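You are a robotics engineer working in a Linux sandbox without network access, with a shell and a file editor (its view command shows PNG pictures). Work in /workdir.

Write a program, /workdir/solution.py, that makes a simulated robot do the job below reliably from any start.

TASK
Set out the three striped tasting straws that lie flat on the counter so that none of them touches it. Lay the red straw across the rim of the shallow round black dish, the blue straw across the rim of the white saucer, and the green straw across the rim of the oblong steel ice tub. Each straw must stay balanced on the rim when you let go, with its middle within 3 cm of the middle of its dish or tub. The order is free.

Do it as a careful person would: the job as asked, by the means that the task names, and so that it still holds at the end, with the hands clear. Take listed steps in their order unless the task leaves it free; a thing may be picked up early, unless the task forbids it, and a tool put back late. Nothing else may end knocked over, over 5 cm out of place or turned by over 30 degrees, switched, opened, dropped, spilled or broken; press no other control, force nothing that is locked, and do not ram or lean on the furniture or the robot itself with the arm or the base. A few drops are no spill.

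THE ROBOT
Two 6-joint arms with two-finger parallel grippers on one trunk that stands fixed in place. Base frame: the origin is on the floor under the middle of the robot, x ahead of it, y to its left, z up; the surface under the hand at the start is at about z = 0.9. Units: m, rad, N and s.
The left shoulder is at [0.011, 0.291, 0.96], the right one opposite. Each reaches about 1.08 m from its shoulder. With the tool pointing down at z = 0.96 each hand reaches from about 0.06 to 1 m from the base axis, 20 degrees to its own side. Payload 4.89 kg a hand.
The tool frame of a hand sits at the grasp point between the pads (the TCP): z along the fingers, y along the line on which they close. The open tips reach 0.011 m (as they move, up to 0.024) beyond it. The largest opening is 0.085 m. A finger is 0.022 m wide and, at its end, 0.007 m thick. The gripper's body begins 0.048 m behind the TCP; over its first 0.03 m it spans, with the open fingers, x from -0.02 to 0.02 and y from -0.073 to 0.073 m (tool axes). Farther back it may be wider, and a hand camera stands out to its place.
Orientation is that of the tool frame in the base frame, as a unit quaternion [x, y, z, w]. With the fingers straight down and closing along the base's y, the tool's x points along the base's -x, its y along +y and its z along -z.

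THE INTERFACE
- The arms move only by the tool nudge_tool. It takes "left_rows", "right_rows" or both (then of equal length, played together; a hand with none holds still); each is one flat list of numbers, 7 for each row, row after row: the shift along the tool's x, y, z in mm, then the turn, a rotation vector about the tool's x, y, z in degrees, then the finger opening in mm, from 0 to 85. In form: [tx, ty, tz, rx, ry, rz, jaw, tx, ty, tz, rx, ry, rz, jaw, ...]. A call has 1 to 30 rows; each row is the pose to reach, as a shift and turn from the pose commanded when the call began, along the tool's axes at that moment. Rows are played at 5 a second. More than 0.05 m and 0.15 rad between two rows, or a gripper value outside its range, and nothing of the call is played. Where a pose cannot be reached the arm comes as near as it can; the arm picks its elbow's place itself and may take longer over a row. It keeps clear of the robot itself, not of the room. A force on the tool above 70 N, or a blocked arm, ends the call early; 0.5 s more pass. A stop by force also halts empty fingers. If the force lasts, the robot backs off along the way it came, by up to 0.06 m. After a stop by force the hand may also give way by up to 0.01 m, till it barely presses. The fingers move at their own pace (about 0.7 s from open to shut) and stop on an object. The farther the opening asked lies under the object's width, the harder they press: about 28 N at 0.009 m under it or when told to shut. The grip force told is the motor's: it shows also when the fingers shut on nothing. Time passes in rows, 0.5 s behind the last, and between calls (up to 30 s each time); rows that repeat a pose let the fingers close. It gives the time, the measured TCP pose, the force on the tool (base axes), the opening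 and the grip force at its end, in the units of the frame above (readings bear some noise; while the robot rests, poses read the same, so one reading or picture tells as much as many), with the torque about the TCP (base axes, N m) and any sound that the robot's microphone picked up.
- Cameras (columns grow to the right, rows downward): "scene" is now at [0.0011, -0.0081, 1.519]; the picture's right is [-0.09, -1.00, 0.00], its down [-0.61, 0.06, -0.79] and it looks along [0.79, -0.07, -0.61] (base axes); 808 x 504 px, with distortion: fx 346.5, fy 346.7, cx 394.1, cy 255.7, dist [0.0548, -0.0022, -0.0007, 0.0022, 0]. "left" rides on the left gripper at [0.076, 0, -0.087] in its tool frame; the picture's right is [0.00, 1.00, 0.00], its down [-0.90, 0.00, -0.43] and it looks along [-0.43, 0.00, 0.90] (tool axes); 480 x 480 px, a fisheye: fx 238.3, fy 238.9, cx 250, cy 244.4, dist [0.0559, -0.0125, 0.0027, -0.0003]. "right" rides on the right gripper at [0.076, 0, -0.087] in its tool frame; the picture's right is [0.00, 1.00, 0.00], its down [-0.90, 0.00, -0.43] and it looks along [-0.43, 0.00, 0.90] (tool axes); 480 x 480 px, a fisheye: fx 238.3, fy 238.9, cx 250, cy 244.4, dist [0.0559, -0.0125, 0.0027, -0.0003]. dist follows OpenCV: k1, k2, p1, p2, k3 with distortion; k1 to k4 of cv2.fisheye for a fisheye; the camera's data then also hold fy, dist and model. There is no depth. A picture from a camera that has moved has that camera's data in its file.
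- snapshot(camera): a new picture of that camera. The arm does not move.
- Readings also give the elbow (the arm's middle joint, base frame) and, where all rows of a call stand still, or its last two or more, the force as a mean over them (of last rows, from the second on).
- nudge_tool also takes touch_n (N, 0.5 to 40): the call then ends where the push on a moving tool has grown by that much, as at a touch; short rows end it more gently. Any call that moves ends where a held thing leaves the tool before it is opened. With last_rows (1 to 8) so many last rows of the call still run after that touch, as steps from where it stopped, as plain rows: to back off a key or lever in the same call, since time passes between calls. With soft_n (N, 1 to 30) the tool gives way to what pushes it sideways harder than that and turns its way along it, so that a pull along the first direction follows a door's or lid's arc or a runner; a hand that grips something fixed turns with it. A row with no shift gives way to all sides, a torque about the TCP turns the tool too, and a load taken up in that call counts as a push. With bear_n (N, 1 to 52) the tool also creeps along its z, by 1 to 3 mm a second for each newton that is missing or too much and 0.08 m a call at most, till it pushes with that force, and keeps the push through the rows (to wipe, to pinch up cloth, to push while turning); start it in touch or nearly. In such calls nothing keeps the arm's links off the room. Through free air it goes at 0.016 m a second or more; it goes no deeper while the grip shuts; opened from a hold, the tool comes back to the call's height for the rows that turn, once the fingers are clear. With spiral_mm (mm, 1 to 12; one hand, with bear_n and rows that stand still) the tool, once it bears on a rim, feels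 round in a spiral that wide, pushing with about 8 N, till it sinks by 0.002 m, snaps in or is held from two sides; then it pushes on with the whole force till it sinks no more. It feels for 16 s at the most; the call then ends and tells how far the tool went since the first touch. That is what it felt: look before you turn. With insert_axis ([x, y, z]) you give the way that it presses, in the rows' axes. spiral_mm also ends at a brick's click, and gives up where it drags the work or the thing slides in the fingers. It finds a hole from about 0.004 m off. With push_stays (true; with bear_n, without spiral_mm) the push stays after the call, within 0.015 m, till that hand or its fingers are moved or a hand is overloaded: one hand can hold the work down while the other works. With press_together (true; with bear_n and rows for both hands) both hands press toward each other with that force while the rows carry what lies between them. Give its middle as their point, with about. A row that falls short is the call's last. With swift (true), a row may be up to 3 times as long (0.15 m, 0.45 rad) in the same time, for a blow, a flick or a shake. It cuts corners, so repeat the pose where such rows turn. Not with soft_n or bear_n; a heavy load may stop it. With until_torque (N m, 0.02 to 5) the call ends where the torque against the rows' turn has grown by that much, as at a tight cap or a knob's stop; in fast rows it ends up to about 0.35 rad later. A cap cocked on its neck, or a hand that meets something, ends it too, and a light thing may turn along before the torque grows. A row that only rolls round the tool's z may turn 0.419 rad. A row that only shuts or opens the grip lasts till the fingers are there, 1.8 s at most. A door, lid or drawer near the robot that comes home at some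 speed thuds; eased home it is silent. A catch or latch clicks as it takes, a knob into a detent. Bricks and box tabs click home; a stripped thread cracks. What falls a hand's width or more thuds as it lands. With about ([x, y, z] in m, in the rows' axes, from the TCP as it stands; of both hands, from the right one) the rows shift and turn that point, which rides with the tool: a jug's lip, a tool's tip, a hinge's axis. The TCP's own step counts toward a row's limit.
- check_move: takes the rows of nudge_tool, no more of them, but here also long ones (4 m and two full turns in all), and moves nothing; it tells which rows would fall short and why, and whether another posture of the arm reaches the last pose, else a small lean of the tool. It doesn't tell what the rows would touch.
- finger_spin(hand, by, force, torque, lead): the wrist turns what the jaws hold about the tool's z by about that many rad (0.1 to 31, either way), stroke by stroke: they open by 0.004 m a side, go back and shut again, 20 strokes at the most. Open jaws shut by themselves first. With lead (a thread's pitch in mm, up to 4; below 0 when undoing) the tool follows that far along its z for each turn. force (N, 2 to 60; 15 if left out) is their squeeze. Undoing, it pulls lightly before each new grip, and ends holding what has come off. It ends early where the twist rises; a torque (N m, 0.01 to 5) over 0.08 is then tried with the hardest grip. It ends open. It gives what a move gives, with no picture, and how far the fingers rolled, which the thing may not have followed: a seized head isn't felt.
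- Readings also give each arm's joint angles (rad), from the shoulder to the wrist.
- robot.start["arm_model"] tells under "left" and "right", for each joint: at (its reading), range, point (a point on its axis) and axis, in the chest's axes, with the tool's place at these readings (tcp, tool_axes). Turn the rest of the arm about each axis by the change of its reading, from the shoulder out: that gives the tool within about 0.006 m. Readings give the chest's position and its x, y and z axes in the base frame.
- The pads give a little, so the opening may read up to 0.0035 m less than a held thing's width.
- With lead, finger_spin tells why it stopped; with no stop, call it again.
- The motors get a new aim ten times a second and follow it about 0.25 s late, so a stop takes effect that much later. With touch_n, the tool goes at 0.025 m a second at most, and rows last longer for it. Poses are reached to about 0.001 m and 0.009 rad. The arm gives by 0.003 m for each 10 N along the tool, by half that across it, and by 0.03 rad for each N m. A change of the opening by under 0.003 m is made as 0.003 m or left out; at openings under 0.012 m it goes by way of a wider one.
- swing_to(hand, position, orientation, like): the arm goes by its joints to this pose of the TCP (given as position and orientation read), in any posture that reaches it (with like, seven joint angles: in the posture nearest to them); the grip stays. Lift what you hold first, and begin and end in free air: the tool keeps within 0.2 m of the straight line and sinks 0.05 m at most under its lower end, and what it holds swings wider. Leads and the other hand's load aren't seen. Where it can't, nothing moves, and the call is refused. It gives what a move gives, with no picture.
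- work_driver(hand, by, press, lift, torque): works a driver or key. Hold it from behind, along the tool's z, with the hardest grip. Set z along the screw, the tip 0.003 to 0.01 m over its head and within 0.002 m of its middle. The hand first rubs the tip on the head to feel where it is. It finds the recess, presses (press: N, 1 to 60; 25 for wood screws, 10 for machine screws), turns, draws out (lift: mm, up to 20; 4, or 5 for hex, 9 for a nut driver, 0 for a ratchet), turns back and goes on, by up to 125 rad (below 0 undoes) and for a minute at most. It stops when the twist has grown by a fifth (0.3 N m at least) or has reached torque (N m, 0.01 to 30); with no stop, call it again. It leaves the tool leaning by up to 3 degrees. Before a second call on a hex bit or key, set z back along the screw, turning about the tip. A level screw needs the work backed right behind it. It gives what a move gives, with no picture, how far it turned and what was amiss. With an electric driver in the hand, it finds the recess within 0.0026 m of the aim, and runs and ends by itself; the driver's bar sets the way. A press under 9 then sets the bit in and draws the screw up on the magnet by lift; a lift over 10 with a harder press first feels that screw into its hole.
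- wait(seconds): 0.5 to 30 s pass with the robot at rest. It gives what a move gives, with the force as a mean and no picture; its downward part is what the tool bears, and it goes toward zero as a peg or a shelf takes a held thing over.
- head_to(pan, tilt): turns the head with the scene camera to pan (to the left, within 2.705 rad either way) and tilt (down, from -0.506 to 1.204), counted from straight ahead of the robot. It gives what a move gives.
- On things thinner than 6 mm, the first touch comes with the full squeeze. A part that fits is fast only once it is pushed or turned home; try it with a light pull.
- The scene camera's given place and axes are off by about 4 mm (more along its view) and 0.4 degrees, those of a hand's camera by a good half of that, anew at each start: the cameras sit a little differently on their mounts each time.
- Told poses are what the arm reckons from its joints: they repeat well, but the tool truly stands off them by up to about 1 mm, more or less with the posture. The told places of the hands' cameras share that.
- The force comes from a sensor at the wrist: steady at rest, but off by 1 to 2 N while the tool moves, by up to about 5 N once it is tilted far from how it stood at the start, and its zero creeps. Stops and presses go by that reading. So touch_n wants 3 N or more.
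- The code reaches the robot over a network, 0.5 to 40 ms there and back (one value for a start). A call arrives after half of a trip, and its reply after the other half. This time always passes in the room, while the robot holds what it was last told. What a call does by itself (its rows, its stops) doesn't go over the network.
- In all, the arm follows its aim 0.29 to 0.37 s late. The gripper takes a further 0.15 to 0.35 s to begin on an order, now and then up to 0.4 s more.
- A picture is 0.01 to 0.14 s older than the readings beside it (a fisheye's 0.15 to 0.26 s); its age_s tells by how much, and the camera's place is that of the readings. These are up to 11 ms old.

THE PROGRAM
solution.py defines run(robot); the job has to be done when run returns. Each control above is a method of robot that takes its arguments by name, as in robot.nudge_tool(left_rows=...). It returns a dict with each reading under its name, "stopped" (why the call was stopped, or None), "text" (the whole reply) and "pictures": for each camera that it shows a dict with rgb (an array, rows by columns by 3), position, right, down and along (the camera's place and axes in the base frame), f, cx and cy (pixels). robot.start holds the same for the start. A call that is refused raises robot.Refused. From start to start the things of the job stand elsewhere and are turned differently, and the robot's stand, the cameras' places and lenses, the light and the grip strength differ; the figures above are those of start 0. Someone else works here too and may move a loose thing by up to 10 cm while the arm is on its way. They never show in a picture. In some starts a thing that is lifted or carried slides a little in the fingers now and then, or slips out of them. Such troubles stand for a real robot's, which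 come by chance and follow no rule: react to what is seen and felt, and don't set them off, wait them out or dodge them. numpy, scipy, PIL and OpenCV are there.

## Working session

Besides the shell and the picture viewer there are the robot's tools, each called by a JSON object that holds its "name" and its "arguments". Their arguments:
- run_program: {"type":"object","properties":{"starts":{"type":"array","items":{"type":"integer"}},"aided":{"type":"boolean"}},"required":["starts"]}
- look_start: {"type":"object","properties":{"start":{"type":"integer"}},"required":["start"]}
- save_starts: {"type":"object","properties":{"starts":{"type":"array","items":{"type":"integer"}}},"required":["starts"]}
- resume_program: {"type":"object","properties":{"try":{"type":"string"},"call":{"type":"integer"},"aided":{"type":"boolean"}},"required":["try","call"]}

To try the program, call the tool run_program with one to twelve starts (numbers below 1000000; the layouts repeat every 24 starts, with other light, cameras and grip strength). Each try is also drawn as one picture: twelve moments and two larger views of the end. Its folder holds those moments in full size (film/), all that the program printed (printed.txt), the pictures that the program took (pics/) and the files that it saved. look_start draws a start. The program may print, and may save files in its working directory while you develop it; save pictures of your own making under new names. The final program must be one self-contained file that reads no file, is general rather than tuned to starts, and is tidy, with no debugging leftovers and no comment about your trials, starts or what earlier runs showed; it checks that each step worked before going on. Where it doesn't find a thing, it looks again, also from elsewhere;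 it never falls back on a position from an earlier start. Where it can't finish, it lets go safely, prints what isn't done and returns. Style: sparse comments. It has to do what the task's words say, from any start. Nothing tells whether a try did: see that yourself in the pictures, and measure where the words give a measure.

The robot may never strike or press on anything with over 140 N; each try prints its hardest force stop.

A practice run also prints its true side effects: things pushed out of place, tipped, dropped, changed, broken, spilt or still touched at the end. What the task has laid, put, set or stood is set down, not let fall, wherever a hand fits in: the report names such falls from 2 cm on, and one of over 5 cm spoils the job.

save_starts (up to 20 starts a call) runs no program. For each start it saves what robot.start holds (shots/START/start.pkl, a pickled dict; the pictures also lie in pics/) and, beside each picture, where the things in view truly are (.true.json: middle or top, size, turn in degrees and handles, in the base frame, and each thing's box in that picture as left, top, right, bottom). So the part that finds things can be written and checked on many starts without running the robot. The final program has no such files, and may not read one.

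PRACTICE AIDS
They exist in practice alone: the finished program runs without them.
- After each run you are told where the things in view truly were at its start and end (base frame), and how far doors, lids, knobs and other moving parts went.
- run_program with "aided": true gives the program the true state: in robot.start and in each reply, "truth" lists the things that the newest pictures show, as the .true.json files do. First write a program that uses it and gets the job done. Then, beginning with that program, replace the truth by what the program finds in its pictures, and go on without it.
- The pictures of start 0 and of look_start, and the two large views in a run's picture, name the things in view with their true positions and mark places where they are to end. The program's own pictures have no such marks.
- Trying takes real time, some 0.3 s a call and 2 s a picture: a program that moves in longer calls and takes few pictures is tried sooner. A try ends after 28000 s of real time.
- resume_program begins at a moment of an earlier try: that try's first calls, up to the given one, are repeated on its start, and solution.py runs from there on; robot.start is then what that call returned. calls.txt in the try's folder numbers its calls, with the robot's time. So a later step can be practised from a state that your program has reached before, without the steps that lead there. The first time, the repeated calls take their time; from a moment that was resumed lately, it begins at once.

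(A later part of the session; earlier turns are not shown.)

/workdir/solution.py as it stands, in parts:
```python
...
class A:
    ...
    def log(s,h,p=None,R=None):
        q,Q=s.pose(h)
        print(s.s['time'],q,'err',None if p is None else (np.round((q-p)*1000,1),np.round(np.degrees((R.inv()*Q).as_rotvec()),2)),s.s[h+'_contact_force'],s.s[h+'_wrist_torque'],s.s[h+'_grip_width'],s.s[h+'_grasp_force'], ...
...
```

View /workdir/runs/003_start0/film.png

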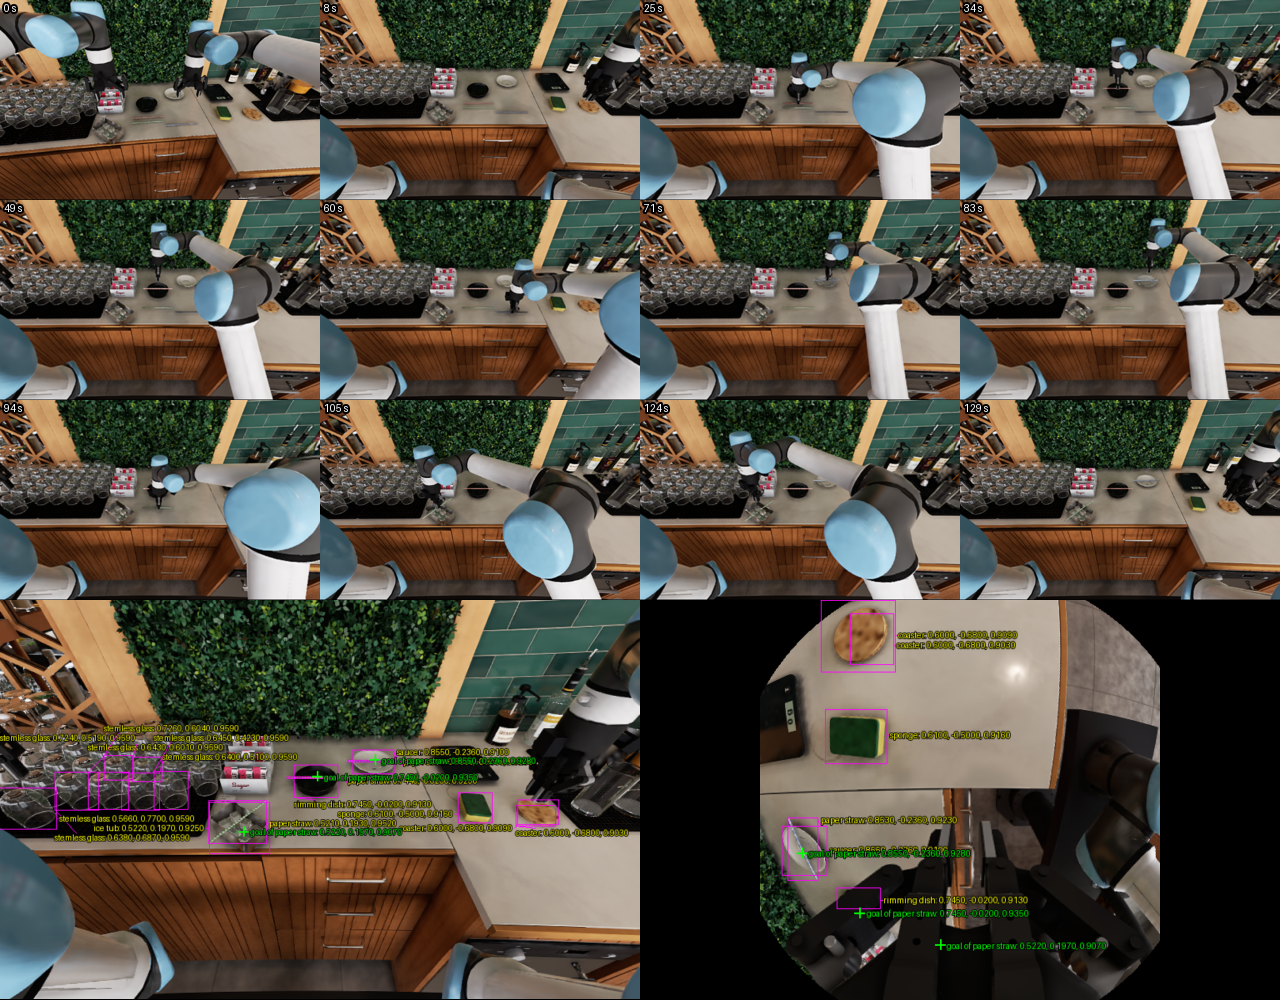

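```bash
cd /workdir; ls runs/003_start0/pics | grep png | tr '\n' ' '; ls runs/003_start0 runs/003_start0/pics | grep -v png | head -12; cat > dev/tile.py <<'E'
import sys,cv2,numpy as np
n=int(sys.argv[1]); ims=[cv2.imread(f) for f in sys.argv[2:]]
h=max(i.shape[0] for i in ims);w=max(i.shape[1] for i in ims)
ims=[cv2.copyMakeBorder(i,0,h-i.shape[0],0,w-i.shape[1],0) for i in ims]
while len(ims)%n: ims.append(ims[0]*0)
cv2.imwrite('/workdir/dev/t.png',np.vstack([np.hstack(ims[i:i+n]) for i in range(0,len(ims),n)]))
E
F=($(ls runs/003_start0/pics/*right.png)); python3 dev/tile.py 3 ${F[1]} ${F[2]} ${F[3]} ${F[5]} ${F[14]} ${F[15]} ${F[21]} ${F[23]} ${F[26]}
```

```text
000_left.png 000_right.png 000_scene.png 005_scene.png 007_right.png 010_right.png 022_right.png 025_right.png 027_right.png 028_scene.png 037_right.png 040_right.png 043_right.png 046_right.png 048_right.png 050_right.png 058_right.png 061_right.png 064_right.png 065_scene.png 077_right.png 079_right.png 083_right.png 086_right.png 088_right.png 090_right.png 098_right.png 101_right.png 103_right.png 104_scene.png 113_right.png 115_right.png 119_right.png 122_right.png 124_scene.png runs/003_start0:
calls.txt
film
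pics
printed.txt
solution.py

runs/003_start0/pics:
000_left.json
000_right.json
000_scene.json
005_scene.json
```

View /workdir/dev/t.png

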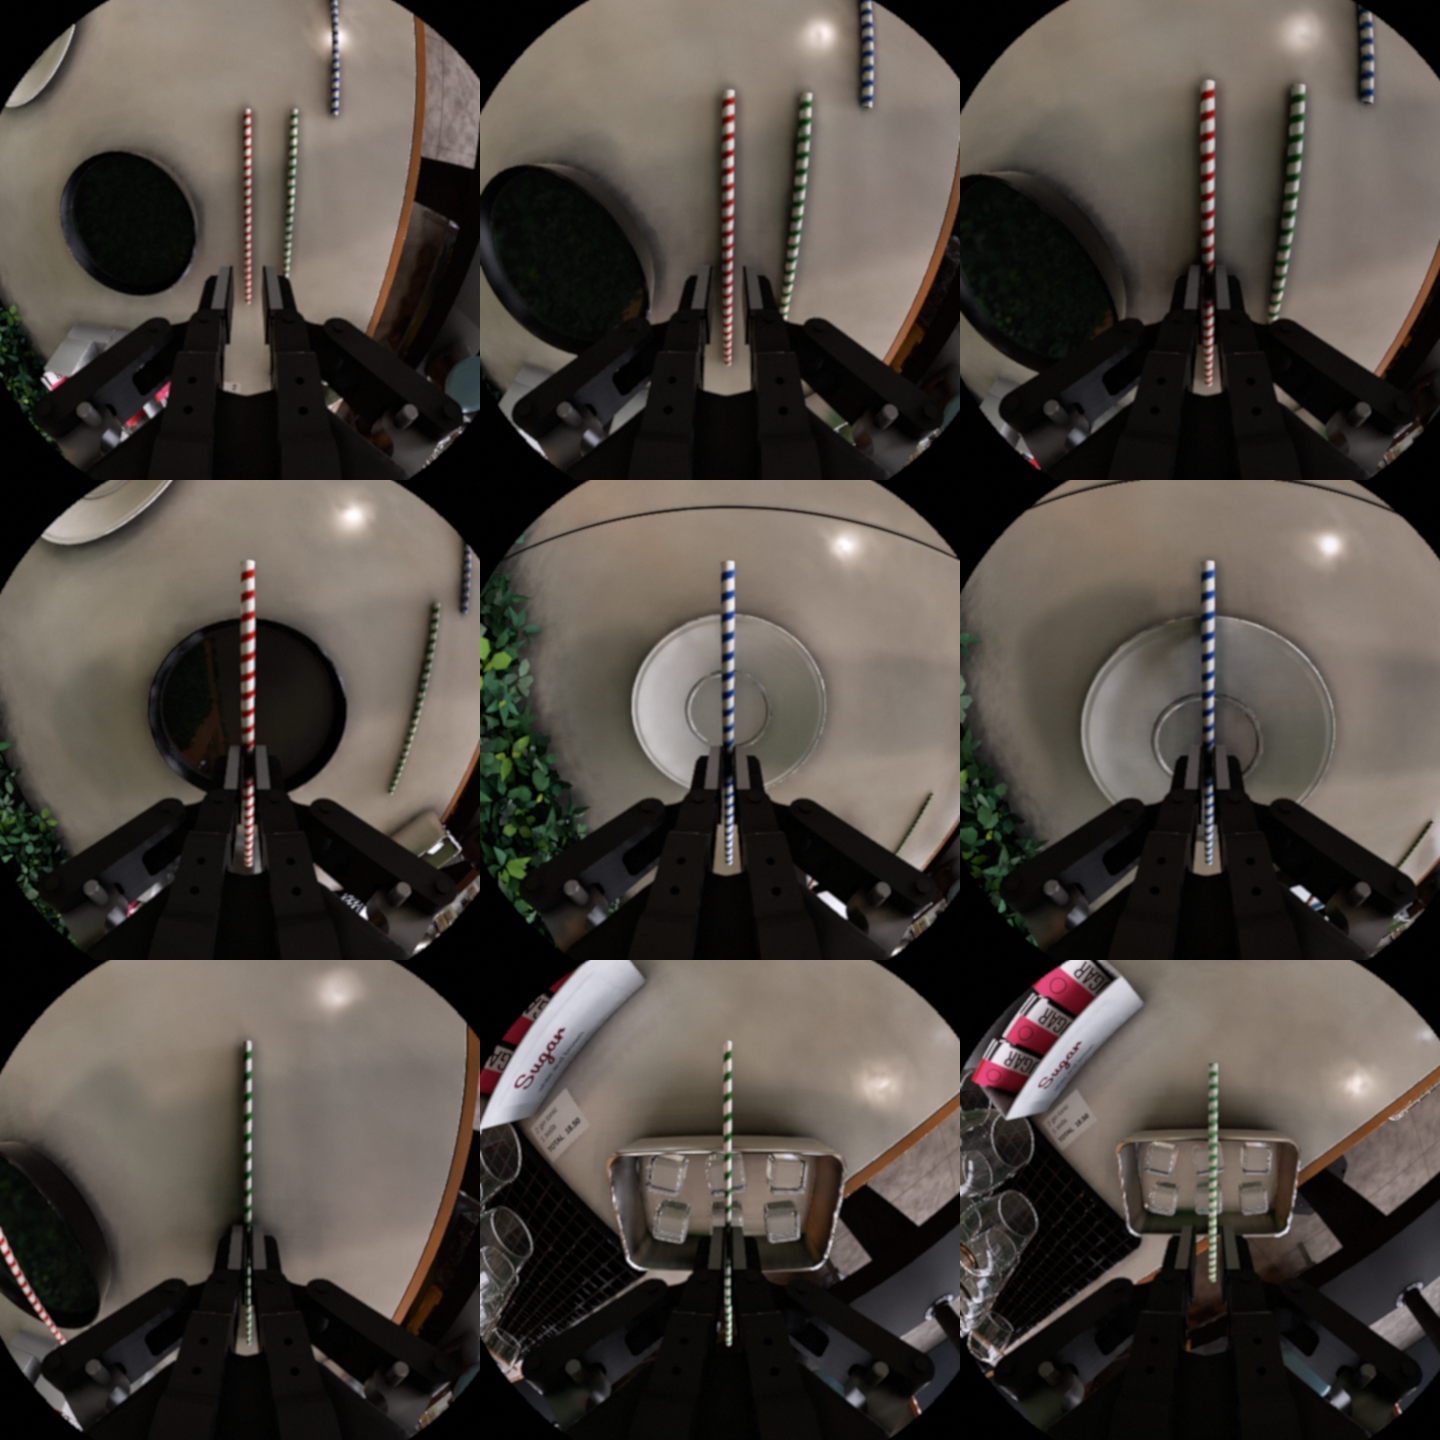

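```bash
cd /workdir; cat > dev/vision.py <<'E'
"""Lays the red, blue and green straws across the black dish, the white saucer and the ice tub."""
from dataclasses import dataclass

import cv2
import numpy as np
from scipy import ndimage
from scipy.spatial.transform import Rotation

COUNTER_Z = 0.9
STRAW_LENGTH = 0.197
STRAW_RADIUS = 0.003
TARGETS = {"red": "dish", "blue": "saucer", "green": "tub"}
RIM_HEIGHT = {"dish": 0.026, "saucer": 0.020, "tub": 0.050}
# Half length, half width and corner radius of each rim.
RIM_SHAPE = {"dish": (0.073, 0.073, 0.073), "saucer": (0.074, 0.074, 0.074), "tub": (0.074, 0.044, 0.012)}
WORK_CENTRE = np.array([0.68, -0.03])
WORK_HALF = (0.40, 0.56)
UP = np.array([0.0, 0.0, 1.0])


def heading(yaw):
    return np.array([np.cos(yaw), np.sin(yaw), 0.0])


def unit(v):
    return v / np.linalg.norm(v)


def at_height(point, z):
    return np.array([point[0], point[1], z])


@dataclass
class Straw:
    ends: np.ndarray
    score: float = 0.0

    @property
    def middle(self):
        return self.ends.mean(axis=0)

    @property
    def axis(self):
        return unit(self.ends[1] - self.ends[0])

    @property
    def length(self):
        return np.linalg.norm(self.ends[1] - self.ends[0])

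    @property
    def yaw(self):
        return np.arctan2(self.axis[1], self.axis[0])

    def distance(self, points):
        """Level distance of points from the straw's axis."""
        span = (self.ends[1] - self.ends[0])[:2]
        offset = points[..., :2] - self.ends[0, :2]
        share = np.clip(offset @ span / (span @ span), 0, 1)
        return np.linalg.norm(offset - share[..., None] * span, axis=-1)


@dataclass
class Vessel:
    kind: str
    middle: np.ndarray
    yaw: float
    score: float = 0.0

    def distance(self, points):
        """Level distance of points from the rim, negative inside it."""
        length, width, corner = RIM_SHAPE[self.kind]
        offset = points - self.middle
        u = np.abs(offset @ heading(self.yaw)) - length + corner
        v = np.abs(offset @ heading(self.yaw + np.pi / 2)) - width + corner
        return np.hypot(np.maximum(u, 0), np.maximum(v, 0)) + np.minimum(np.maximum(u, v), 0) - corner


# ---------------------------------------------------------------- seeing

def grid(centre, half, step, yaw=0.0):
    """Points of a level plane; the first index runs along yaw, the second to its left."""
    u, v = (np.arange(-round(h / step), round(h / step) + 1) * step for h in half)
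    return centre + u[:, None, None] * heading(yaw) + v[None, :, None] * heading(yaw + np.pi / 2)


def blur(image, sigma):
    return cv2.GaussianBlur(image, (0, 0), sigma)


def correlate(image, kernel):
    return cv2.filter2D(image.astype(np.float32), -1, kernel.astype(np.float32), borderType=cv2.BORDER_CONSTANT)


class View:
    """A picture that is read at points in space, in colours relative to the counter's."""

    def __init__(self, picture, tool=None, eye_shift=0.0):
        self.picture, self.tool = picture, tool
        self.axes = np.array([picture[name] for name in ("right", "down", "along")], float)
        self.eye = np.array(picture["position"], float)
        self.rgb = np.asarray(picture["rgb"], np.float32)
        if tool:
            self.eye += tool[1].apply([0, eye_shift, 0])
            patch = grid(at_height(self.eye, COUNTER_Z), (0.2, 0.2), 0.005)
        else:
            patch = grid(at_height(WORK_CENTRE, COUNTER_Z), (0.2, 0.3), 0.005)
        colours, seen = self.sample(patch)
        colours = colours[seen]
        tint = (np.ptp(colours, axis=1) + 20) / (colours.max(axis=1) + 1)
        self.rgb = self.rgb / np.maximum(np.median(colours[tint <= np.median(tint)], axis=0), 1)

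    def pixels(self, points):
        x, y, z = np.moveaxis((points - self.eye) @ self.axes.T, -1, 0)
        k = self.picture["dist"]
        radius = np.hypot(x, y) + 1e-9
        angle = np.arctan2(radius, z)
        if self.picture["model"] == "fisheye":
            scale = angle * np.polyval([k[3], k[2], k[1], k[0], 1], angle ** 2) / radius
            u, v = x * scale, y * scale
        else:
            x, y = x / np.maximum(z, 0.05), y / np.maximum(z, 0.05)
            r2 = x * x + y * y
            scale = np.polyval([k[4], k[1], k[0], 1], r2)
            u = x * scale + 2 * k[2] * x * y + k[3] * (r2 + 2 * x * x)
            v = y * scale + 2 * k[3] * x * y + k[2] * (r2 + 2 * y * y)
        column = self.picture["cx"] + self.picture["f"] * u
        row = self.picture["cy"] + self.picture["fy"] * v
        return column.astype(np.float32), row.astype(np.float32), angle

    def behind_gripper(self, points):
        position, turn = self.tool
        eye = turn.inv().apply(self.eye - position)
        ray = (points - self.eye) @ turn.as_matrix()
        crossing = eye + ray * ((0.015 - eye[0]) / np.minimum(ray[..., :1], -1e-6))
        outline = np.interp(np.abs(crossing[..., 1]), [0.019, 0.027, 0.04, 0.08], [0.028, -0.006, -0.008, -0.05])
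        return crossing[..., 2] < outline

    def sample(self, points):
        column, row, angle = self.pixels(points)
        height, width = self.rgb.shape[:2]
        seen = (column > 1) & (column < width - 2) & (row > 1) & (row < height - 2) & (angle < 1.05)
        if self.tool:
            seen &= ~self.behind_gripper(points)
        return cv2.remap(self.rgb, column, row, cv2.INTER_LINEAR, borderMode=cv2.BORDER_REPLICATE), seen


def colourfulness(rgb, colour):
    r, g, b = np.moveaxis(rgb, -1, 0)
    if colour == "red":
        lead = r - np.maximum(g, b) - np.maximum(g - b, 0)
    elif colour == "green":
        lead = g - np.maximum(r, b)
    else:
        lead = b - np.maximum(r, (r + 2 * g) / 3)
    return lead / ((r + g + b) / 3 + 0.25)


def straw_candidates(view, colour, centre, half, step=0.002, count=6):
    """Middles and directions of the clearest thin, straw-long lines of a colour."""
    points = grid(centre, half, step)
    rgb, seen = view.sample(points)
    tone = colourfulness(blur(rgb, 0.7), colour) * seen
    size = int(np.hypot(*tone.shape))
    flank = round(0.008 / step)
    found = []
    for degrees in np.arange(0, 180, 2.0):
        warp = cv2.getRotationMatrix2D((tone.shape[1] // 2, tone.shape[0] // 2), -degrees, 1)
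        warp[:, 2] += (size // 2 - tone.shape[1] // 2, size // 2 - tone.shape[0] // 2)
        turned = cv2.blur(cv2.warpAffine(tone, warp, (size, size)), (1, round(0.02 / step)))
        ridge = turned - np.maximum(np.roll(turned, flank, 1), np.roll(turned, -flank, 1))
        line = cv2.blur(np.clip(ridge, -0.05, 0.05) + 0.05 * ridge, (1, round(0.18 / step)))
        _, score, _, peak = cv2.minMaxLoc(line)
        column, row = cv2.invertAffineTransform(warp) @ (*peak, 1)
        found.append((score, points[0, 0] + (row * step, column * step, 0), np.radians(degrees)))
    distinct = []
    for _, middle, yaw in sorted(found, key=lambda item: -item[0]):
        if all(np.linalg.norm(middle - m) > 0.08 or abs(np.sin(yaw - y)) > 0.3 for m, y in distinct):
            distinct.append((middle, yaw))
    return distinct[:count]


def trace_straw(view, colour, middle, yaw, step=0.0005):
    """Fits the axis and the ends of the coloured line that runs near a guess."""
    flank, band = round(0.008 / step), round(0.005 / step)
    for _ in range(3):
        points = grid(middle, (0.2, 0.012), step, yaw)
        rgb, _ = view.sample(points)
        tone = colourfulness(blur(rgb, 1.5), colour)
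        smooth = cv2.blur(tone, (3, round(0.011 / step)))
        mid = tone.shape[1] // 2
        ridge = smooth[:, mid - band:mid + band + 1] - np.maximum(smooth[:, mid - flank], smooth[:, mid + flank])[:, None]
        profile = ridge[:, band - 4:band + 5].mean(axis=1)
        along = (points[:, mid] - middle) @ heading(yaw)
        level = np.percentile(profile[np.abs(along) < 0.08], 60)
        if level < 0.015:
            return None
        coloured = profile > 0.4 * level
        runs, _ = ndimage.label(ndimage.binary_closing(coloured, np.ones(round(0.015 / step))))
        rows = np.flatnonzero(runs == np.argmax(np.bincount(runs, coloured & (np.abs(along) < 0.1))))
        if len(rows) * step < 0.08:
            return None
        weight = np.maximum(ridge[rows] - 0.3 * level, 0) + 1e-9
        side = weight @ (np.arange(-band, band + 1) * step) / weight.sum(axis=1)
        fit = np.polyfit(along[rows], side, 1, w=np.sqrt(np.clip(profile[rows], 1e-6, level)))
        straw = Straw(np.array([middle + s * heading(yaw) + np.polyval(fit, s) * heading(yaw + np.pi / 2)
                                for s in along[rows[[0, -1]]]]), np.percentile(profile[rows], 25))
        middle, yaw = straw.middle, straw.yaw
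    straw.stripes = np.std((tone - smooth)[rows, mid]) / level
    straw.absolute = np.median(smooth[rows, mid])
    return straw


def find_straw(view, colour, centre, half):
    """The straw as it appears on the level plane through centre, or None."""
    traced = (trace_straw(view, colour, *guess) for guess in straw_candidates(view, colour, centre, half))
    fitting = [s for s in traced if s and 0.13 < s.length < 0.29 and s.score > 0.02]
    return max(fitting, key=lambda s: s.score, default=None)


def find_vessel(view, kind, centre, half, step=0.002):
    """Matches the rim's outline to the edges on the plane of the rim."""
    margin = 0.096
    points = grid(at_height(centre, COUNTER_Z + RIM_HEIGHT[kind]), np.add(half, margin), step / 2)
    rgb, seen = view.sample(points)
    shade = np.log(blur(rgb.mean(axis=2), 1.0) + 0.15)
    gu, gv = np.gradient(shade)
    energy = blur(gu * gu + gv * gv, 1.5) + 0.012 ** 2
    edges = [(blur(part, 1.5) / energy * seen)[::2, ::2] for part in (gu * gu - gv * gv, 2 * gu * gv)]
    points, rgb, seen = points[::2, ::2], blur(rgb, 1.5)[::2, ::2], seen[::2, ::2]

    stencil = grid(np.zeros(3), (margin, margin), step)
    core = np.linalg.norm(stencil, axis=2) < RIM_SHAPE[kind][1] - 0.005

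    def share(mask):
        return correlate(mask & seen, core) / np.maximum(correlate(seen, core), 1)

    grey = rgb.mean(axis=2)
    dark, vivid = share(grey < 0.4), share(np.ptp(rgb, axis=2) > 0.15 + 0.3 * grey)
    allowed = {"dish": dark > 0.6, "saucer": (dark < 0.15) & (vivid < 0.15), "tub": (dark < 0.6) & (vivid < 0.15)}[kind]
    allowed &= np.all(np.abs(points[..., :2] - centre[:2]) <= half, axis=2)

    best = None
    for yaw in np.radians(np.arange(0, 180, 3)) if kind == "tub" else [0.0]:
        distance = Vessel(kind, np.zeros(3), yaw).distance(stencil)
        nu, nv = np.gradient(distance, step)
        outline = np.exp(-0.5 * (distance / 0.0015) ** 2)
        outline /= outline.sum()
        match = correlate(edges[0], outline * (nu * nu - nv * nv)) + correlate(edges[1], outline * 2 * nu * nv)
        match *= allowed / np.maximum(correlate(seen, outline), 0.7)
        _, score, _, (column, row) = cv2.minMaxLoc(match)
        if best is None or score > best.score:
            best = Vessel(kind, points[row, column], yaw, score)
        MAPS.append((match, points))
    return best
MAPS = []
E
cat > dev/t1.py <<'E'
import pickle,json,time,sys
from vision import *
import vision
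for s in range(20):
    d=pickle.load(open(f'shots/{s}/start.pkl','rb'))
    T=json.load(open(f'shots/{s}/pics/000_scene.true.json'))['things']
    v=View(d['pictures']['scene']); out=f'{s:2d} '; t0=time.time()
    S=np.array([t['centre'] for t in T if 'straw' in t['name']])
    for c in TARGETS:
        tr=[trace_straw(v,c,*g) for g in straw_candidates(v,c,at_height(WORK_CENTRE,.903),WORK_HALF)]
        tr=sorted([t for t in tr if t and .13<t.length<.29],key=lambda t:-t.score)
        if not tr: out+=f'{c[0]} NONE |'; continue
        st=tr[0]; i=np.argmin(np.linalg.norm(S-st.middle,axis=1)); e=(st.middle-S[i])*1000
        sec=max([t.score for t in tr if st.distance(t.middle)>.01],default=0)
        out+=f'{c[0]}{i} {e[0]:3.0f},{e[1]:3.0f} L{st.length*1000:.0f} {st.score:.3f}/{sec:.3f}|'
    t1=time.time()
    for k,n in (('dish','rimming dish'),('saucer','saucer'),('tub','ice tub')):
        t=[t for t in T if t['name']==n][0]; MAPS.clear()
        b=find_vessel(v,k,WORK_CENTRE,WORK_HALF); e=(b.middle-t['centre'])*1000
        m=np.max([m for m,_ in MAPS],0); sec=m[np.linalg.norm(MAPS[0][1]-b.middle,axis=2)>.04].max()
        out+=f'{k[0]} {e[0]:3.0f},{e[1]:3.0f} {b.score:.2f}/{sec:.2f}'+(f" y{(np.degrees(b.yaw)-t['yaw']+90)%180-90:.0f}" if k=='tub' else '')+'|'
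    print(out,f'{t1-t0:.1f} {time.time()-t1:.1f}')
E
python3 dev/t1.py
```

```text
 0 r1 -109, 42 L188 0.126/0.075|b1 -185,107 L132 0.650/0.093|g1 -185,109 L131 0.310/0.044|d  11,  8 0.76/0.46|s   3,  8 0.51/0.35|t 148, 21 0.57/0.53 y39| 0.9 3.1
 1 r0  -1, -2 L197 0.107/0.100|b0 -125,-103 L136 0.699/0.078|g0 -125,-102 L137 0.343/0.046|d   1, -1 0.74/0.43|s   5, -4 0.82/0.37|t  -4, -3 0.76/0.61 y0| 0.8 3.0
 2 r0  -6,  5 L196 0.097/0.062|b0 -153, 72 L136 0.685/0.100|g0 -153, 72 L137 0.284/0.022|d  -6,  5 0.81/0.40|s  -6,  5 0.87/0.47|t  -3,  9 0.83/0.61 y0| 0.8 2.9
 3 r0  -2, -7 L198 0.072/0.058|b0 -132, 44 L135 0.686/0.032|g0 -132, 43 L136 0.355/0.042|d  -7, -8 0.80/0.38|s  -8, -7 0.85/0.48|t  -2, -9 0.66/0.54 y-1| 0.8 3.0
 4 r0 -241,-51 L263 0.036/0.035|b2 -133,-124 L132 0.556/0.056|g2 -133,-125 L133 0.297/0.044|d  -2,  7 0.72/0.42|s  -4,  4 0.84/0.39|t  -1,  5 0.77/0.53 y0| 0.8 3.0
 5 r0 -176,419 L289 0.061/0.042|b1 -130,  5 L133 0.676/0.144|g1 -130,  3 L133 0.324/0.025|d   8,  0 0.75/0.48|s   6, -2 0.88/0.47|t  -9, -3 0.64/0.62 y-2| 0.8 3.0
 6 r0 -154,113 L161 0.029/0.021|b0 -142, 12 L135 0.534/0.036|g0 -142, 13 L136 0.280/0.000|d -11,  3 0.70/0.46|s -10,  3 0.84/0.33|t 458,-612 0.58/0.58 y82| 0.7 2.9
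 7 r0 -115,203 L142 0.043/0.026|b0 -122, 79 L135 0.636/0.024|g0 -121, 81 L136 0.248/0.000|d   3,  1 0.78/0.50|s   0,  1 0.88/0.40|t   3,  2 0.63/0.52 y0| 0.7 2.9
 8 r0 -41,351 L255 0.053/0.047|b0 -115,-111 L133 0.523/0.039|g0 -115,-110 L133 0.311/0.061|d   3,  2 0.76/0.51|s   0,  3 0.74/0.43|t   2,  1 0.76/0.57 y-1| 0.8 2.8
 9 r0 -139,350 L176 0.072/0.056|b0 -122, 37 L133 0.653/0.078|g0 -122, 37 L133 0.389/0.106|d   1, -5 0.75/0.45|s  -4, -4 0.85/0.37|t   2, -5 0.69/0.59 y-1| 0.7 2.8
10 r1 -43,407 L259 0.043/0.033|b1 -117,-55 L135 0.584/0.026|g1 -117,-55 L135 0.334/0.000|d -19,  6 0.72/0.39|s   9,  0 0.82/0.38|t   8,  2 0.67/0.55 y1| 0.7 2.8
11 r0   8,  0 L201 0.071/0.054|b0 -117, 44 L136 0.616/0.048|g0 -117, 44 L137 0.311/0.000|d -17, -1 0.50/0.38|s  15, -3 0.77/0.36|t 149,117 0.61/0.58 y-60| 0.7 2.8
12 r0 -200,407 L205 0.058/0.052|b1 -144,  7 L133 0.637/0.092|g1 -144,  5 L132 0.320/0.000|d -23,  2 0.69/0.43|s   6, -3 0.82/0.35|t   5,  0 0.66/0.63 y-1| 0.7 2.9
13 r0 -152,160 L173 0.074/0.048|b0 -144,-60 L136 0.675/0.053|g0 -144,-59 L137 0.268/0.000|d   3,  2 0.79/0.52|s   0, -0 0.84/0.33|t   0,  1 0.79/0.61 y-1| 0.7 2.8
14 r2 -203, 25 L187 0.088/0.059|b0 -131,-108 L135 0.587/0.068|g0 -131,-112 L133 0.298/0.007|d  -2, -2 0.77/0.45|s  -4,  0 0.87/0.31|t  -1, -5 0.72/0.57 y0| 0.7 3.0
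15 r2 -383,-221 L245 0.054/0.050|b0 -226,-75 L134 0.528/0.068|g0 -226,-74 L135 0.321/0.018|d   3,  4 0.74/0.43|s   4,  4 0.84/0.35|t   4,  6 0.66/0.62 y1| 0.8 3.0
16 r1 -40,-57 L217 0.102/0.062|b1 -118, 91 L137 0.616/0.108|g1 -118, 90 L139 0.298/0.073|d  12,  5 0.74/0.49|s  17,  4 0.86/0.40|t   8,  4 0.55/0.52 y2| 0.8 3.0
17 r1 -35,196 L262 0.050/0.045|b1 -126,-41 L135 0.747/0.182|g1 -126,-39 L136 0.299/0.024|d -11, -2 0.80/0.48|s  -8,  1 0.75/0.35|t  -8, -3 0.60/0.55 y0| 0.8 3.2
18 r NONE |b2 -118, 96 L136 0.664/0.025|g2 -118, 94 L135 0.294/0.086|d   5,  8 0.74/0.44|s   1,  8 0.85/0.41|t   3,  7 0.62/0.54 y0| 0.8 3.1
19 r2 496,405 L183 0.041/0.039|b1 -168, 15 L134 0.562/0.047|g1 -168, 16 L135 0.265/0.019|d  -1, -1 0.79/0.45|s   3, -2 0.84/0.38|t  -1, -6 0.64/0.54 y1| 0.8 3.1
```

```bash
cd /workdir; cat > dev/t2.py <<'E'
import pickle
from vision import *
rows=[]
for s in (4,6,18):
    d=pickle.load(open(f'shots/{s}/start.pkl','rb'))
    v=View(d['pictures']['scene'])
    rgb,seen=v.sample(grid(np.array([.53,.03,.903]),(.15,.33),.001)[::-1,::-1])
    b=cv2.blur(rgb,(20,1)); L=np.log(b+.05); ch=L-L.mean(2,keepdims=True)
    rows.append(np.hstack([np.clip(rgb*150,0,255),np.clip(128+ch*600,0,255)]))
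cv2.imwrite('dev/t.png',np.vstack(rows)[...,::-1])
E
python3 dev/t2.py
```

```text
[ WARN:0@0.279] global loadsave.cpp:1063 imwrite_ Unsupported depth image for selected encoder is fallbacked to CV_8U.
```

View /workdir/dev/t.png

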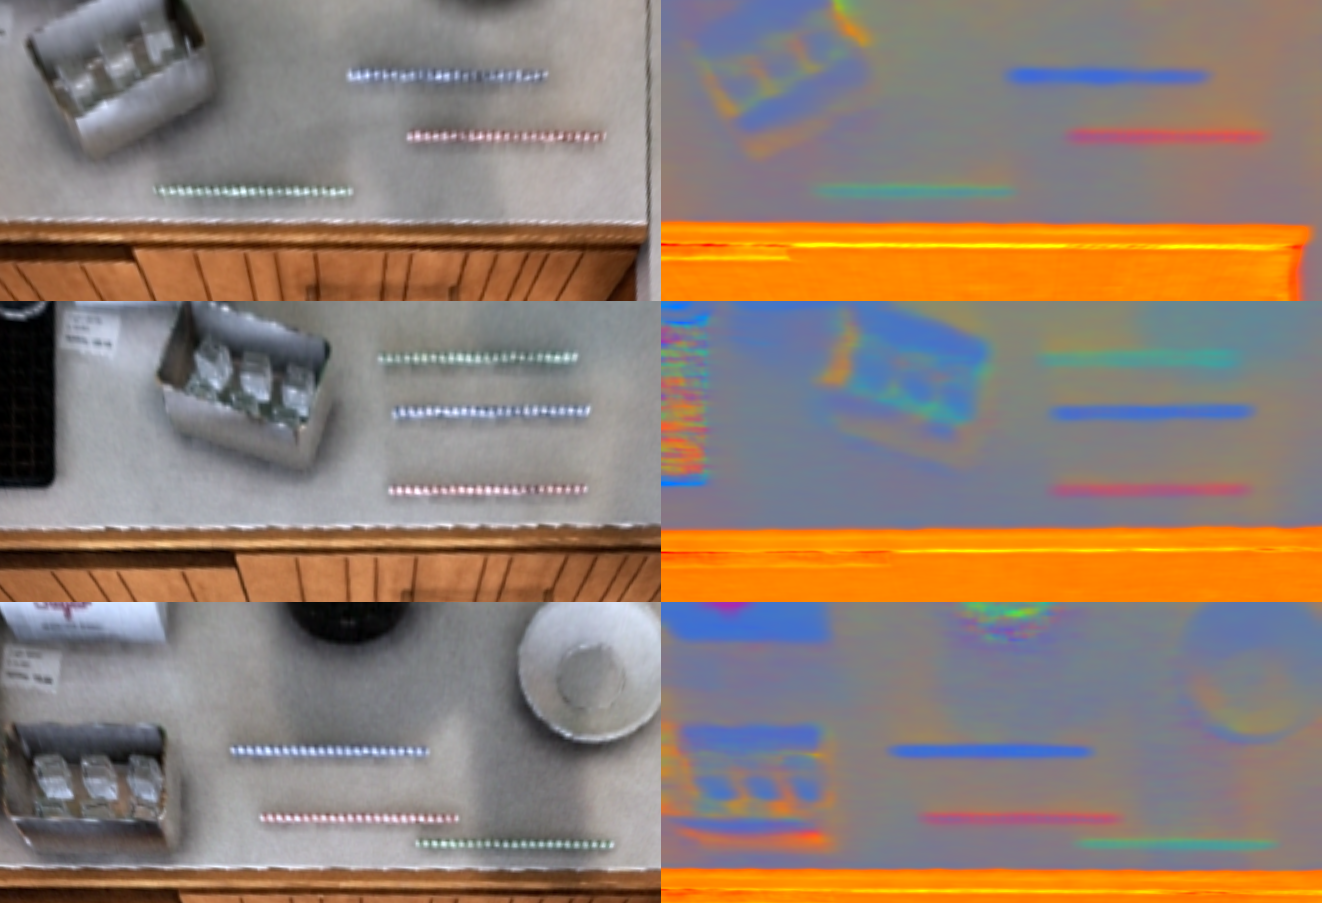

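```bash
cd /workdir; python3 - <<'E'
s=open('dev/vision.py').read()
a=s.index('def colourfulness'); b=s.index('def straw_candidates')
s=s[:a]+'''def colourfulness(rgb, colour):
    """How far each pixel leans toward a straw's colour; wood counts as neutral."""
    r, g, b = np.moveaxis(rgb / (rgb.mean(axis=-1, keepdims=True) + 0.25), -1, 0)
    lead = {"red": r - np.maximum(g, b), "green": g - (r + b) / 2, "blue": b - np.maximum(r, g)}[colour]
    wood = (r - g > 0.08) & (g - b > 0.03 + 0.2 * (r - g))
    return np.maximum(lead, -0.04) * ~ndimage.binary_dilation(wood)


'''+s[b:]
open('dev/vision.py','w').write(s)
E
python3 dev/t1.py | cut -d'|' -f1-3
cat > dev/t3.py <<'E'
import pickle,json
from vision import *
rows=[]
for cam in ('scene','left'):
  row=[]
  for s in (0,5,6,11,12,16):
    d=pickle.load(open(f'shots/{s}/start.pkl','rb'))
    t=[t for t in json.load(open(f'shots/{s}/pics/000_scene.true.json'))['things'] if t['name']=='ice tub'][0]
    v=View(d['pictures'][cam])
    P=grid(at_height(t['centre'],.95),(.12,.12),.0008)[::-1,::-1]
    rgb,seen=v.sample(P); im=np.clip(rgb*150,0,255).astype(np.uint8)
    m=np.abs(Vessel('tub',at_height(t['centre'],.95),np.radians(t['yaw'])).distance(P))<.0004; m[::2]=0; m[:,::2]=0
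    im[m]=(255,255,0); row.append(im)
  rows.append(np.hstack(row))
cv2.imwrite('dev/t.png',np.vstack(rows)[...,::-1])
E
python3 dev/t3.py
```

```text
 0 r0 -23,423 L159 0.035/0.000|b1   5,  6 L200 0.123/0.050|g1 282,-340 L155 0.017/0.000
 1 r0  -1, -2 L197 0.104/0.000|b1   0, -4 L199 0.112/0.000|g2   1, -5 L198 0.047/0.026
 2 r0  -6,  6 L195 0.092/0.000|b1  -7,  5 L200 0.130/0.000|g2  -7,  4 L199 0.062/0.000
 3 r0  -1, -6 L198 0.063/0.000|b1  -5, -6 L197 0.087/0.025|g2  -3,-15 L182 0.030/0.000
 4 r0  -1,  3 L201 0.032/0.000|b1  -4,  3 L201 0.071/0.031|g NONE 
 5 r0   7, -2 L197 0.029/0.000|b1   5, -1 L197 0.125/0.037|g NONE 
 6 r0 -164,-248 L175 0.061/0.038|b1  -8,  1 L198 0.080/0.000|g NONE 
 7 r0   5,  1 L196 0.053/0.032|b1   1,  1 L199 0.111/0.053|g NONE 
 8 r0   3,  3 L197 0.045/0.037|b1  -0,  2 L198 0.073/0.014|g2   0,  2 L195 0.031/0.000
 9 r0   0, -2 L196 0.123/0.019|b1  -2, -3 L196 0.107/0.000|g2  -2, -1 L198 0.050/0.000
10 r2 286,391 L143 0.034/0.011|b1   5,  2 L200 0.107/0.000|g NONE 
11 r0   9, -0 L201 0.074/0.016|b1   6,  0 L201 0.138/0.000|g0 114,315 L133 0.017/0.000
12 r2 -85,333 L140 0.023/0.000|b1   3, -1 L200 0.096/0.000|g2 328,-172 L130 0.016/0.000
13 r0   1,  2 L199 0.051/0.000|b1  -1,  2 L199 0.113/0.000|g1   1,188 L147 0.039/0.000
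14 r0   1,  2 L190 0.059/0.032|b1  -3, -1 L197 0.100/0.055|g NONE 
15 r0   5,  7 L200 0.065/0.044|b1   1,  3 L197 0.084/0.022|g2   3, -8 L171 0.032/0.000
16 r0  10,  4 L199 0.035/0.000|b1   6,  3 L200 0.134/0.094|g NONE 
17 r2 -32,496 L160 0.023/0.022|b1  -6, -3 L199 0.145/0.045|g2  -5, -2 L198 0.030/0.000
18 r0   6, 13 L187 0.041/0.000|b1   2,  8 L202 0.107/0.070|g1 545,405 L130 0.045/0.045
19 r2 473,393 L157 0.027/0.019|b1   2, -3 L198 0.107/0.039|g2   2, -3 L201 0.021/0.000
```

View /workdir/dev/t.png

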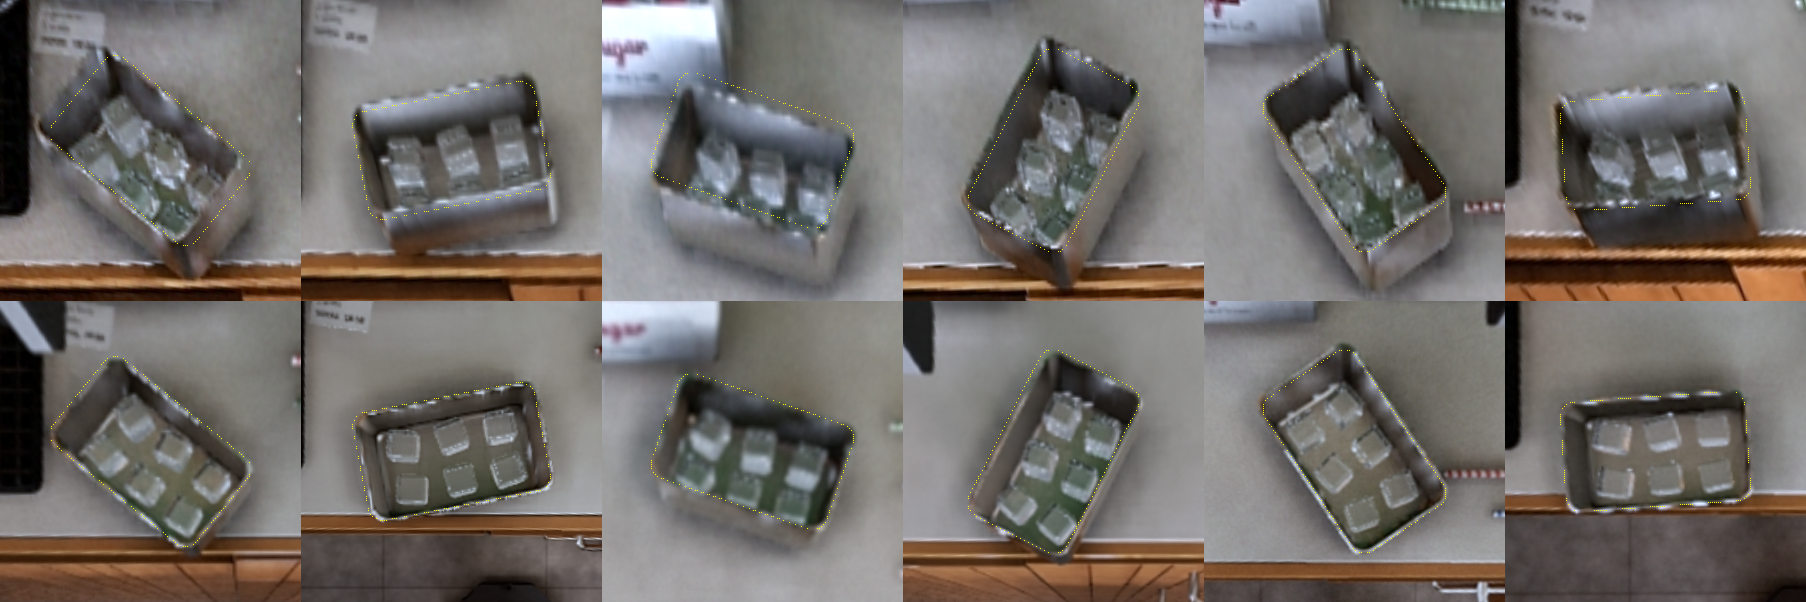

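```bash
cd /workdir; python3 - <<'E'
s=open('dev/vision.py').read()
s=s.replace('''def straw_candidates''','''def ridge_height(middle, left, right):
    """Colour that stands out from both sides; broad coloured things count against it."""
    side = np.maximum(left, right)
    return middle - side - 2 * np.clip(side - 0.06, 0, 0.1)


def straw_candidates''',1)
s=s.replace("ridge = turned - np.maximum(np.roll(turned, flank, 1), np.roll(turned, -flank, 1))","ridge = ridge_height(turned, np.roll(turned, flank, 1), np.roll(turned, -flank, 1))")
s=s.replace("ridge = smooth[:, mid - band:mid + band + 1] - np.maximum(smooth[:, mid - flank], smooth[:, mid + flank])[:, None]","ridge = ridge_height(smooth[:, mid - band:mid + band + 1], smooth[:, [mid - flank]], smooth[:, [mid + flank]])")
s=s.replace('''    allowed = {"dish": dark > 0.6, "saucer": (dark < 0.15) & (vivid < 0.15), "tub": (dark < 0.6) & (vivid < 0.15)}[kind]
''','''    rough = share(energy[::2, ::2] > 2 * 0.012 ** 2)
    bright = share(grey > 1.25)
    pink = share(colourfulness(rgb, "red") > 0.15)
    FEAT[:] = [dark, vivid, rough, bright, pink]
    allowed = {"dish": dark > 0.6, "saucer": (dark < 0.15) & (vivid < 0.15), "tub": (dark < 0.6) & (vivid < 0.15) & (rough > 0.3) & (pink < 0.01) & (bright < 0.3)}[kind]
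''')
s+="FEAT = []\n"
open('dev/vision.py','w').write(s)
s=open('dev/t1.py').read()
s=s.replace("    print(out,f'{t1-t0:.1f} {time.time()-t1:.1f}')","    i=np.unravel_index(m.argmax(),m.shape);print(out,[int(100*f[i]) for f in FEAT])")
open('dev/t1.py','w').write(s)
E
python3 dev/t1.py | cut -d'|' -f1-3,6-
```

```text
 0 r0 -23,423 L159 0.035/0.000|b1   5,  6 L200 0.123/0.050|g2   8,  9 L199 0.022/0.000|t   6,  9 0.53/0.49 y0| [5, 0, 97, 0, 0]
 1 r0  -1, -2 L197 0.067/0.000|b1   0, -4 L199 0.112/0.000|g2   1, -5 L198 0.047/0.026|t  -4, -3 0.76/0.59 y0| [6, 0, 100, 1, 0]
 2 r0  -6,  5 L196 0.091/0.018|b1  -7,  5 L200 0.131/0.000|g2  -7,  4 L199 0.062/0.000|t  -3,  9 0.83/0.61 y0| [3, 0, 98, 0, 0]
 3 r NONE |b1  -5, -6 L198 0.075/0.000|g2  -3,-15 L182 0.030/0.009|t  -2, -9 0.66/0.52 y-1| [10, 0, 99, 2, 0]
 4 r NONE |b1  -4,  3 L201 0.049/0.000|g2  -0,  5 L200 0.017/0.000|t  -1,  5 0.77/0.48 y0| [0, 0, 94, 0, 0]
 5 r0 -85,483 L165 0.013/0.011|b1   5, -1 L198 0.123/0.036|g2   5, -2 L196 0.034/0.000|t  -9, -3 0.64/0.59 y-2| [12, 0, 95, 0, 0]
 6 r0 -164,-248 L175 0.061/0.037|b1  -8,  1 L198 0.080/0.000|g NONE |t  -8, -2 0.57/0.47 y1| [7, 0, 98, 0, 0]
 7 r0   4,  1 L197 0.044/0.032|b1   1,  1 L199 0.111/0.056|g2   2, -0 L196 0.026/0.000|t   3,  2 0.63/0.52 y0| [5, 0, 92, 0, 0]
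 8 r0   3,  3 L198 0.025/0.020|b1  -0,  2 L198 0.074/0.000|g2   0,  2 L196 0.031/0.000|t   2,  1 0.76/0.56 y-1| [0, 0, 91, 1, 0]
 9 r0   1, -1 L195 0.100/0.019|b1  -2, -3 L196 0.100/0.023|g2  -2, -1 L198 0.050/0.000|t   2, -5 0.69/0.59 y-1| [23, 0, 98, 0, 0]
10 r1 153,446 L134 0.009/0.000|b1   5,  2 L200 0.107/0.000|g2   8, -0 L201 0.010/0.000|t   8,  2 0.67/0.52 y1| [2, 0, 91, 1, 0]
11 r0   9,  0 L202 0.045/0.016|b1   6,  0 L201 0.139/0.000|g2  10, -1 L198 0.034/0.017|t   9,  1 0.57/0.46 y0| [21, 0, 96, 0, 0]
12 r2 -85,333 L140 0.023/0.000|b1   3, -1 L200 0.096/0.000|g NONE |t   5,  0 0.66/0.53 y-1| [13, 0, 98, 0, 0]
13 r0   1, 37 L130 0.037/0.000|b1  -1,  3 L199 0.114/0.000|g2  -2,  0 L199 0.044/0.036|t   0,  1 0.79/0.61 y-1| [12, 0, 98, 0, 0]
14 r0   2, 22 L150 0.048/0.032|b1  -3, -1 L197 0.100/0.056|g2  -3,  2 L194 0.022/0.000|t  -1, -5 0.72/0.57 y0| [17, 0, 99, 0, 0]
15 r0   5,  7 L200 0.065/0.044|b1   1,  4 L197 0.077/0.022|g2   3, -8 L171 0.032/0.000|t   4,  6 0.66/0.60 y1| [11, 0, 97, 0, 0]
16 r2 271,391 L150 0.010/0.000|b1   6,  2 L200 0.135/0.094|g0 511,-378 L146 0.019/0.000|t   8,  4 0.55/0.45 y2| [6, 0, 97, 0, 0]
17 r2  -8,419 L150 0.022/0.020|b1  -6, -3 L199 0.146/0.000|g2  -5, -2 L198 0.030/0.000|t  -8, -3 0.60/0.55 y0| [15, 0, 96, 0, 0]
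18 r0   6, 16 L179 0.036/0.013|b1   2,  8 L202 0.104/0.064|g2   2,  7 L198 0.045/0.000|t   3,  7 0.62/0.54 y0| [17, 0, 99, 1, 0]
19 r2 473,393 L157 0.027/0.024|b1   2, -3 L197 0.109/0.019|g2   2, -3 L201 0.021/0.000|t  -1, -6 0.64/0.54 y1| [0, 0, 77, 0, 0]
```

```bash
cd /workdir; python3 - <<'E'
s=open('dev/vision.py').read()
s=s.replace("tone = colourfulness(blur(rgb, 0.7), colour) * seen","tone = colourfulness(blur(rgb, 1.3), colour) * seen")
s=s.replace('''        tone = colourfulness(blur(rgb, 1.5), colour)
        smooth = cv2.blur(tone, (3, round(0.011 / step)))
        mid = tone.shape[1] // 2
''','''        even = cv2.blur(blur(rgb, 1.5), (1, round(STRIPE_PITCH / step)))
        smooth = colourfulness(even, colour)
        mid = smooth.shape[1] // 2
''')
s=s.replace("straw.stripes = np.std((tone - smooth)[rows, mid]) / level","straw.stripes = np.median(np.abs(rgb - even)[rows, mid].sum(axis=1) / even[rows, mid].sum(axis=1))")
s=s.replace("STRAW_RADIUS = 0.003\n","STRAW_RADIUS = 0.003\nSTRIPE_PITCH = 0.009\n")
s=s.replace("wood = (r - g > 0.08) & (g - b > 0.03 + 0.2 * (r - g))","wood = (r - g > 0.06) & (g - b > 0.03 + 0.25 * (r - g))")
s=s.replace("    flank = round(0.008 / step)\n","    flank = round(0.01 / step)\n").replace("flank, band = round(0.008 / step)","flank, band = round(0.01 / step)")
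open('dev/vision.py','w').write(s)
s=open('dev/t1.py').read()
s=s.replace("{st.score:.3f}/{sec:.3f}|'","{st.score:.3f} s{st.stripes:.2f}/{sec[0]:.3f} s{sec[1]:.2f}|'").replace("sec=max([t.score for t in tr if st.distance(t.middle)>.01],default=0)","sec=max([(t.score,t.stripes) for t in tr if st.distance(t.middle)>.01],default=(0,0))").replace("    t1=time.time()\n","    if len(sys.argv)>1: print(out);continue\n")
open('dev/t1.py','w').write(s)
E
python3 dev/t1.py s
```

```text
 0 r0  -9,423 L188 0.027 s0.16/0.017 s0.03|b1   5,  5 L200 0.144 s0.23/0.035 s0.02|g2   8, 10 L199 0.038 s0.23/0.000 s0.00|
 1 r0  -1, -2 L196 0.122 s0.28/0.017 s0.04|b1   0, -5 L199 0.135 s0.25/0.000 s0.00|g2   1, -5 L199 0.057 s0.26/0.017 s0.06|
 2 r0  -6,  5 L195 0.106 s0.25/0.037 s0.03|b1  -7,  5 L201 0.150 s0.22/0.000 s0.00|g2  -7,  4 L198 0.070 s0.22/0.036 s0.02|
 3 r0  -1, -6 L197 0.085 s0.20/0.046 s0.04|b1  -5, -6 L198 0.114 s0.18/0.000 s0.00|g2  -3, -8 L194 0.042 s0.20/0.000 s0.00|
 4 r0 -210,-128 L176 0.042 s0.02/0.027 s0.02|b1  -4,  4 L201 0.091 s0.11/0.000 s0.00|g2  -1,  5 L198 0.028 s0.12/0.012 s0.03|
 5 r0   7, -1 L196 0.056 s0.19/0.000 s0.00|b1   5, -1 L197 0.135 s0.17/0.070 s0.01|g2   5, -2 L195 0.043 s0.17/0.000 s0.00|
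 6 r0 -163,-247 L174 0.069 s0.02/0.048 s0.14|b1  -8,  1 L199 0.102 s0.11/0.000 s0.00|g2 341,506 L168 0.020 s0.01/0.017 s0.13|
 7 r0   5,  1 L195 0.064 s0.15/0.050 s0.01|b1   1,  1 L198 0.133 s0.16/0.075 s0.01|g2   2,  0 L196 0.036 s0.17/0.015 s0.00|
 8 r0   3,  3 L196 0.064 s0.15/0.029 s0.01|b1  -0,  2 L198 0.091 s0.13/0.000 s0.00|g2   0,  2 L195 0.039 s0.16/0.024 s0.02|
 9 r0   0, -1 L194 0.131 s0.31/0.000 s0.00|b1  -2, -2 L196 0.120 s0.25/0.000 s0.00|g2  -2, -1 L196 0.056 s0.28/0.000 s0.00|
10 r0   9,  2 L200 0.032 s0.14/0.000 s0.00|b1   5,  3 L200 0.123 s0.13/0.027 s0.01|g2   8,  1 L200 0.021 s0.12/0.007 s0.03|
11 r0   9, -0 L199 0.099 s0.26/0.011 s0.02|b1   6,  1 L201 0.153 s0.25/0.033 s0.06|g2  10, -2 L198 0.045 s0.25/0.018 s0.04|
12 r1 -140,-251 L134 0.019 s0.03/0.000 s0.00|b1   3, -2 L201 0.117 s0.22/0.000 s0.00|g2   7, -1 L198 0.022 s0.11/0.000 s0.00|
13 r0   1,  1 L198 0.074 s0.23/0.043 s0.00|b1  -2,  3 L198 0.129 s0.18/0.000 s0.00|g2  -2,  0 L198 0.054 s0.20/0.033 s0.05|
14 r0   1, -0 L193 0.081 s0.20/0.054 s0.02|b1  -3, -1 L197 0.120 s0.19/0.076 s0.01|g2  -3,  2 L194 0.034 s0.19/0.000 s0.00|
15 r0   5,  6 L199 0.087 s0.25/0.050 s0.04|b1   1,  4 L197 0.102 s0.21/0.000 s0.00|g2   4,-13 L161 0.043 s0.23/0.000 s0.00|
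16 r1 -122,-163 L139 0.024 s0.04/0.000 s0.00|b1   6,  2 L201 0.149 s0.25/0.116 s0.00|g NONE |
17 r2 -32,500 L153 0.030 s0.10/0.027 s0.03|b1  -6, -3 L199 0.156 s0.15/0.000 s0.00|g2  -5, -2 L197 0.043 s0.21/0.000 s0.00|
18 r0   6, 30 L150 0.050 s0.10/0.047 s0.03|b1   2,  8 L201 0.130 s0.13/0.079 s0.02|g2   2,  8 L196 0.051 s0.17/0.000 s0.00|
19 r0 -209,-164 L149 0.038 s0.02/0.027 s0.01|b1   2, -3 L199 0.130 s0.12/0.067 s0.01|g2   2, -3 L198 0.028 s0.12/0.000 s0.00|
```

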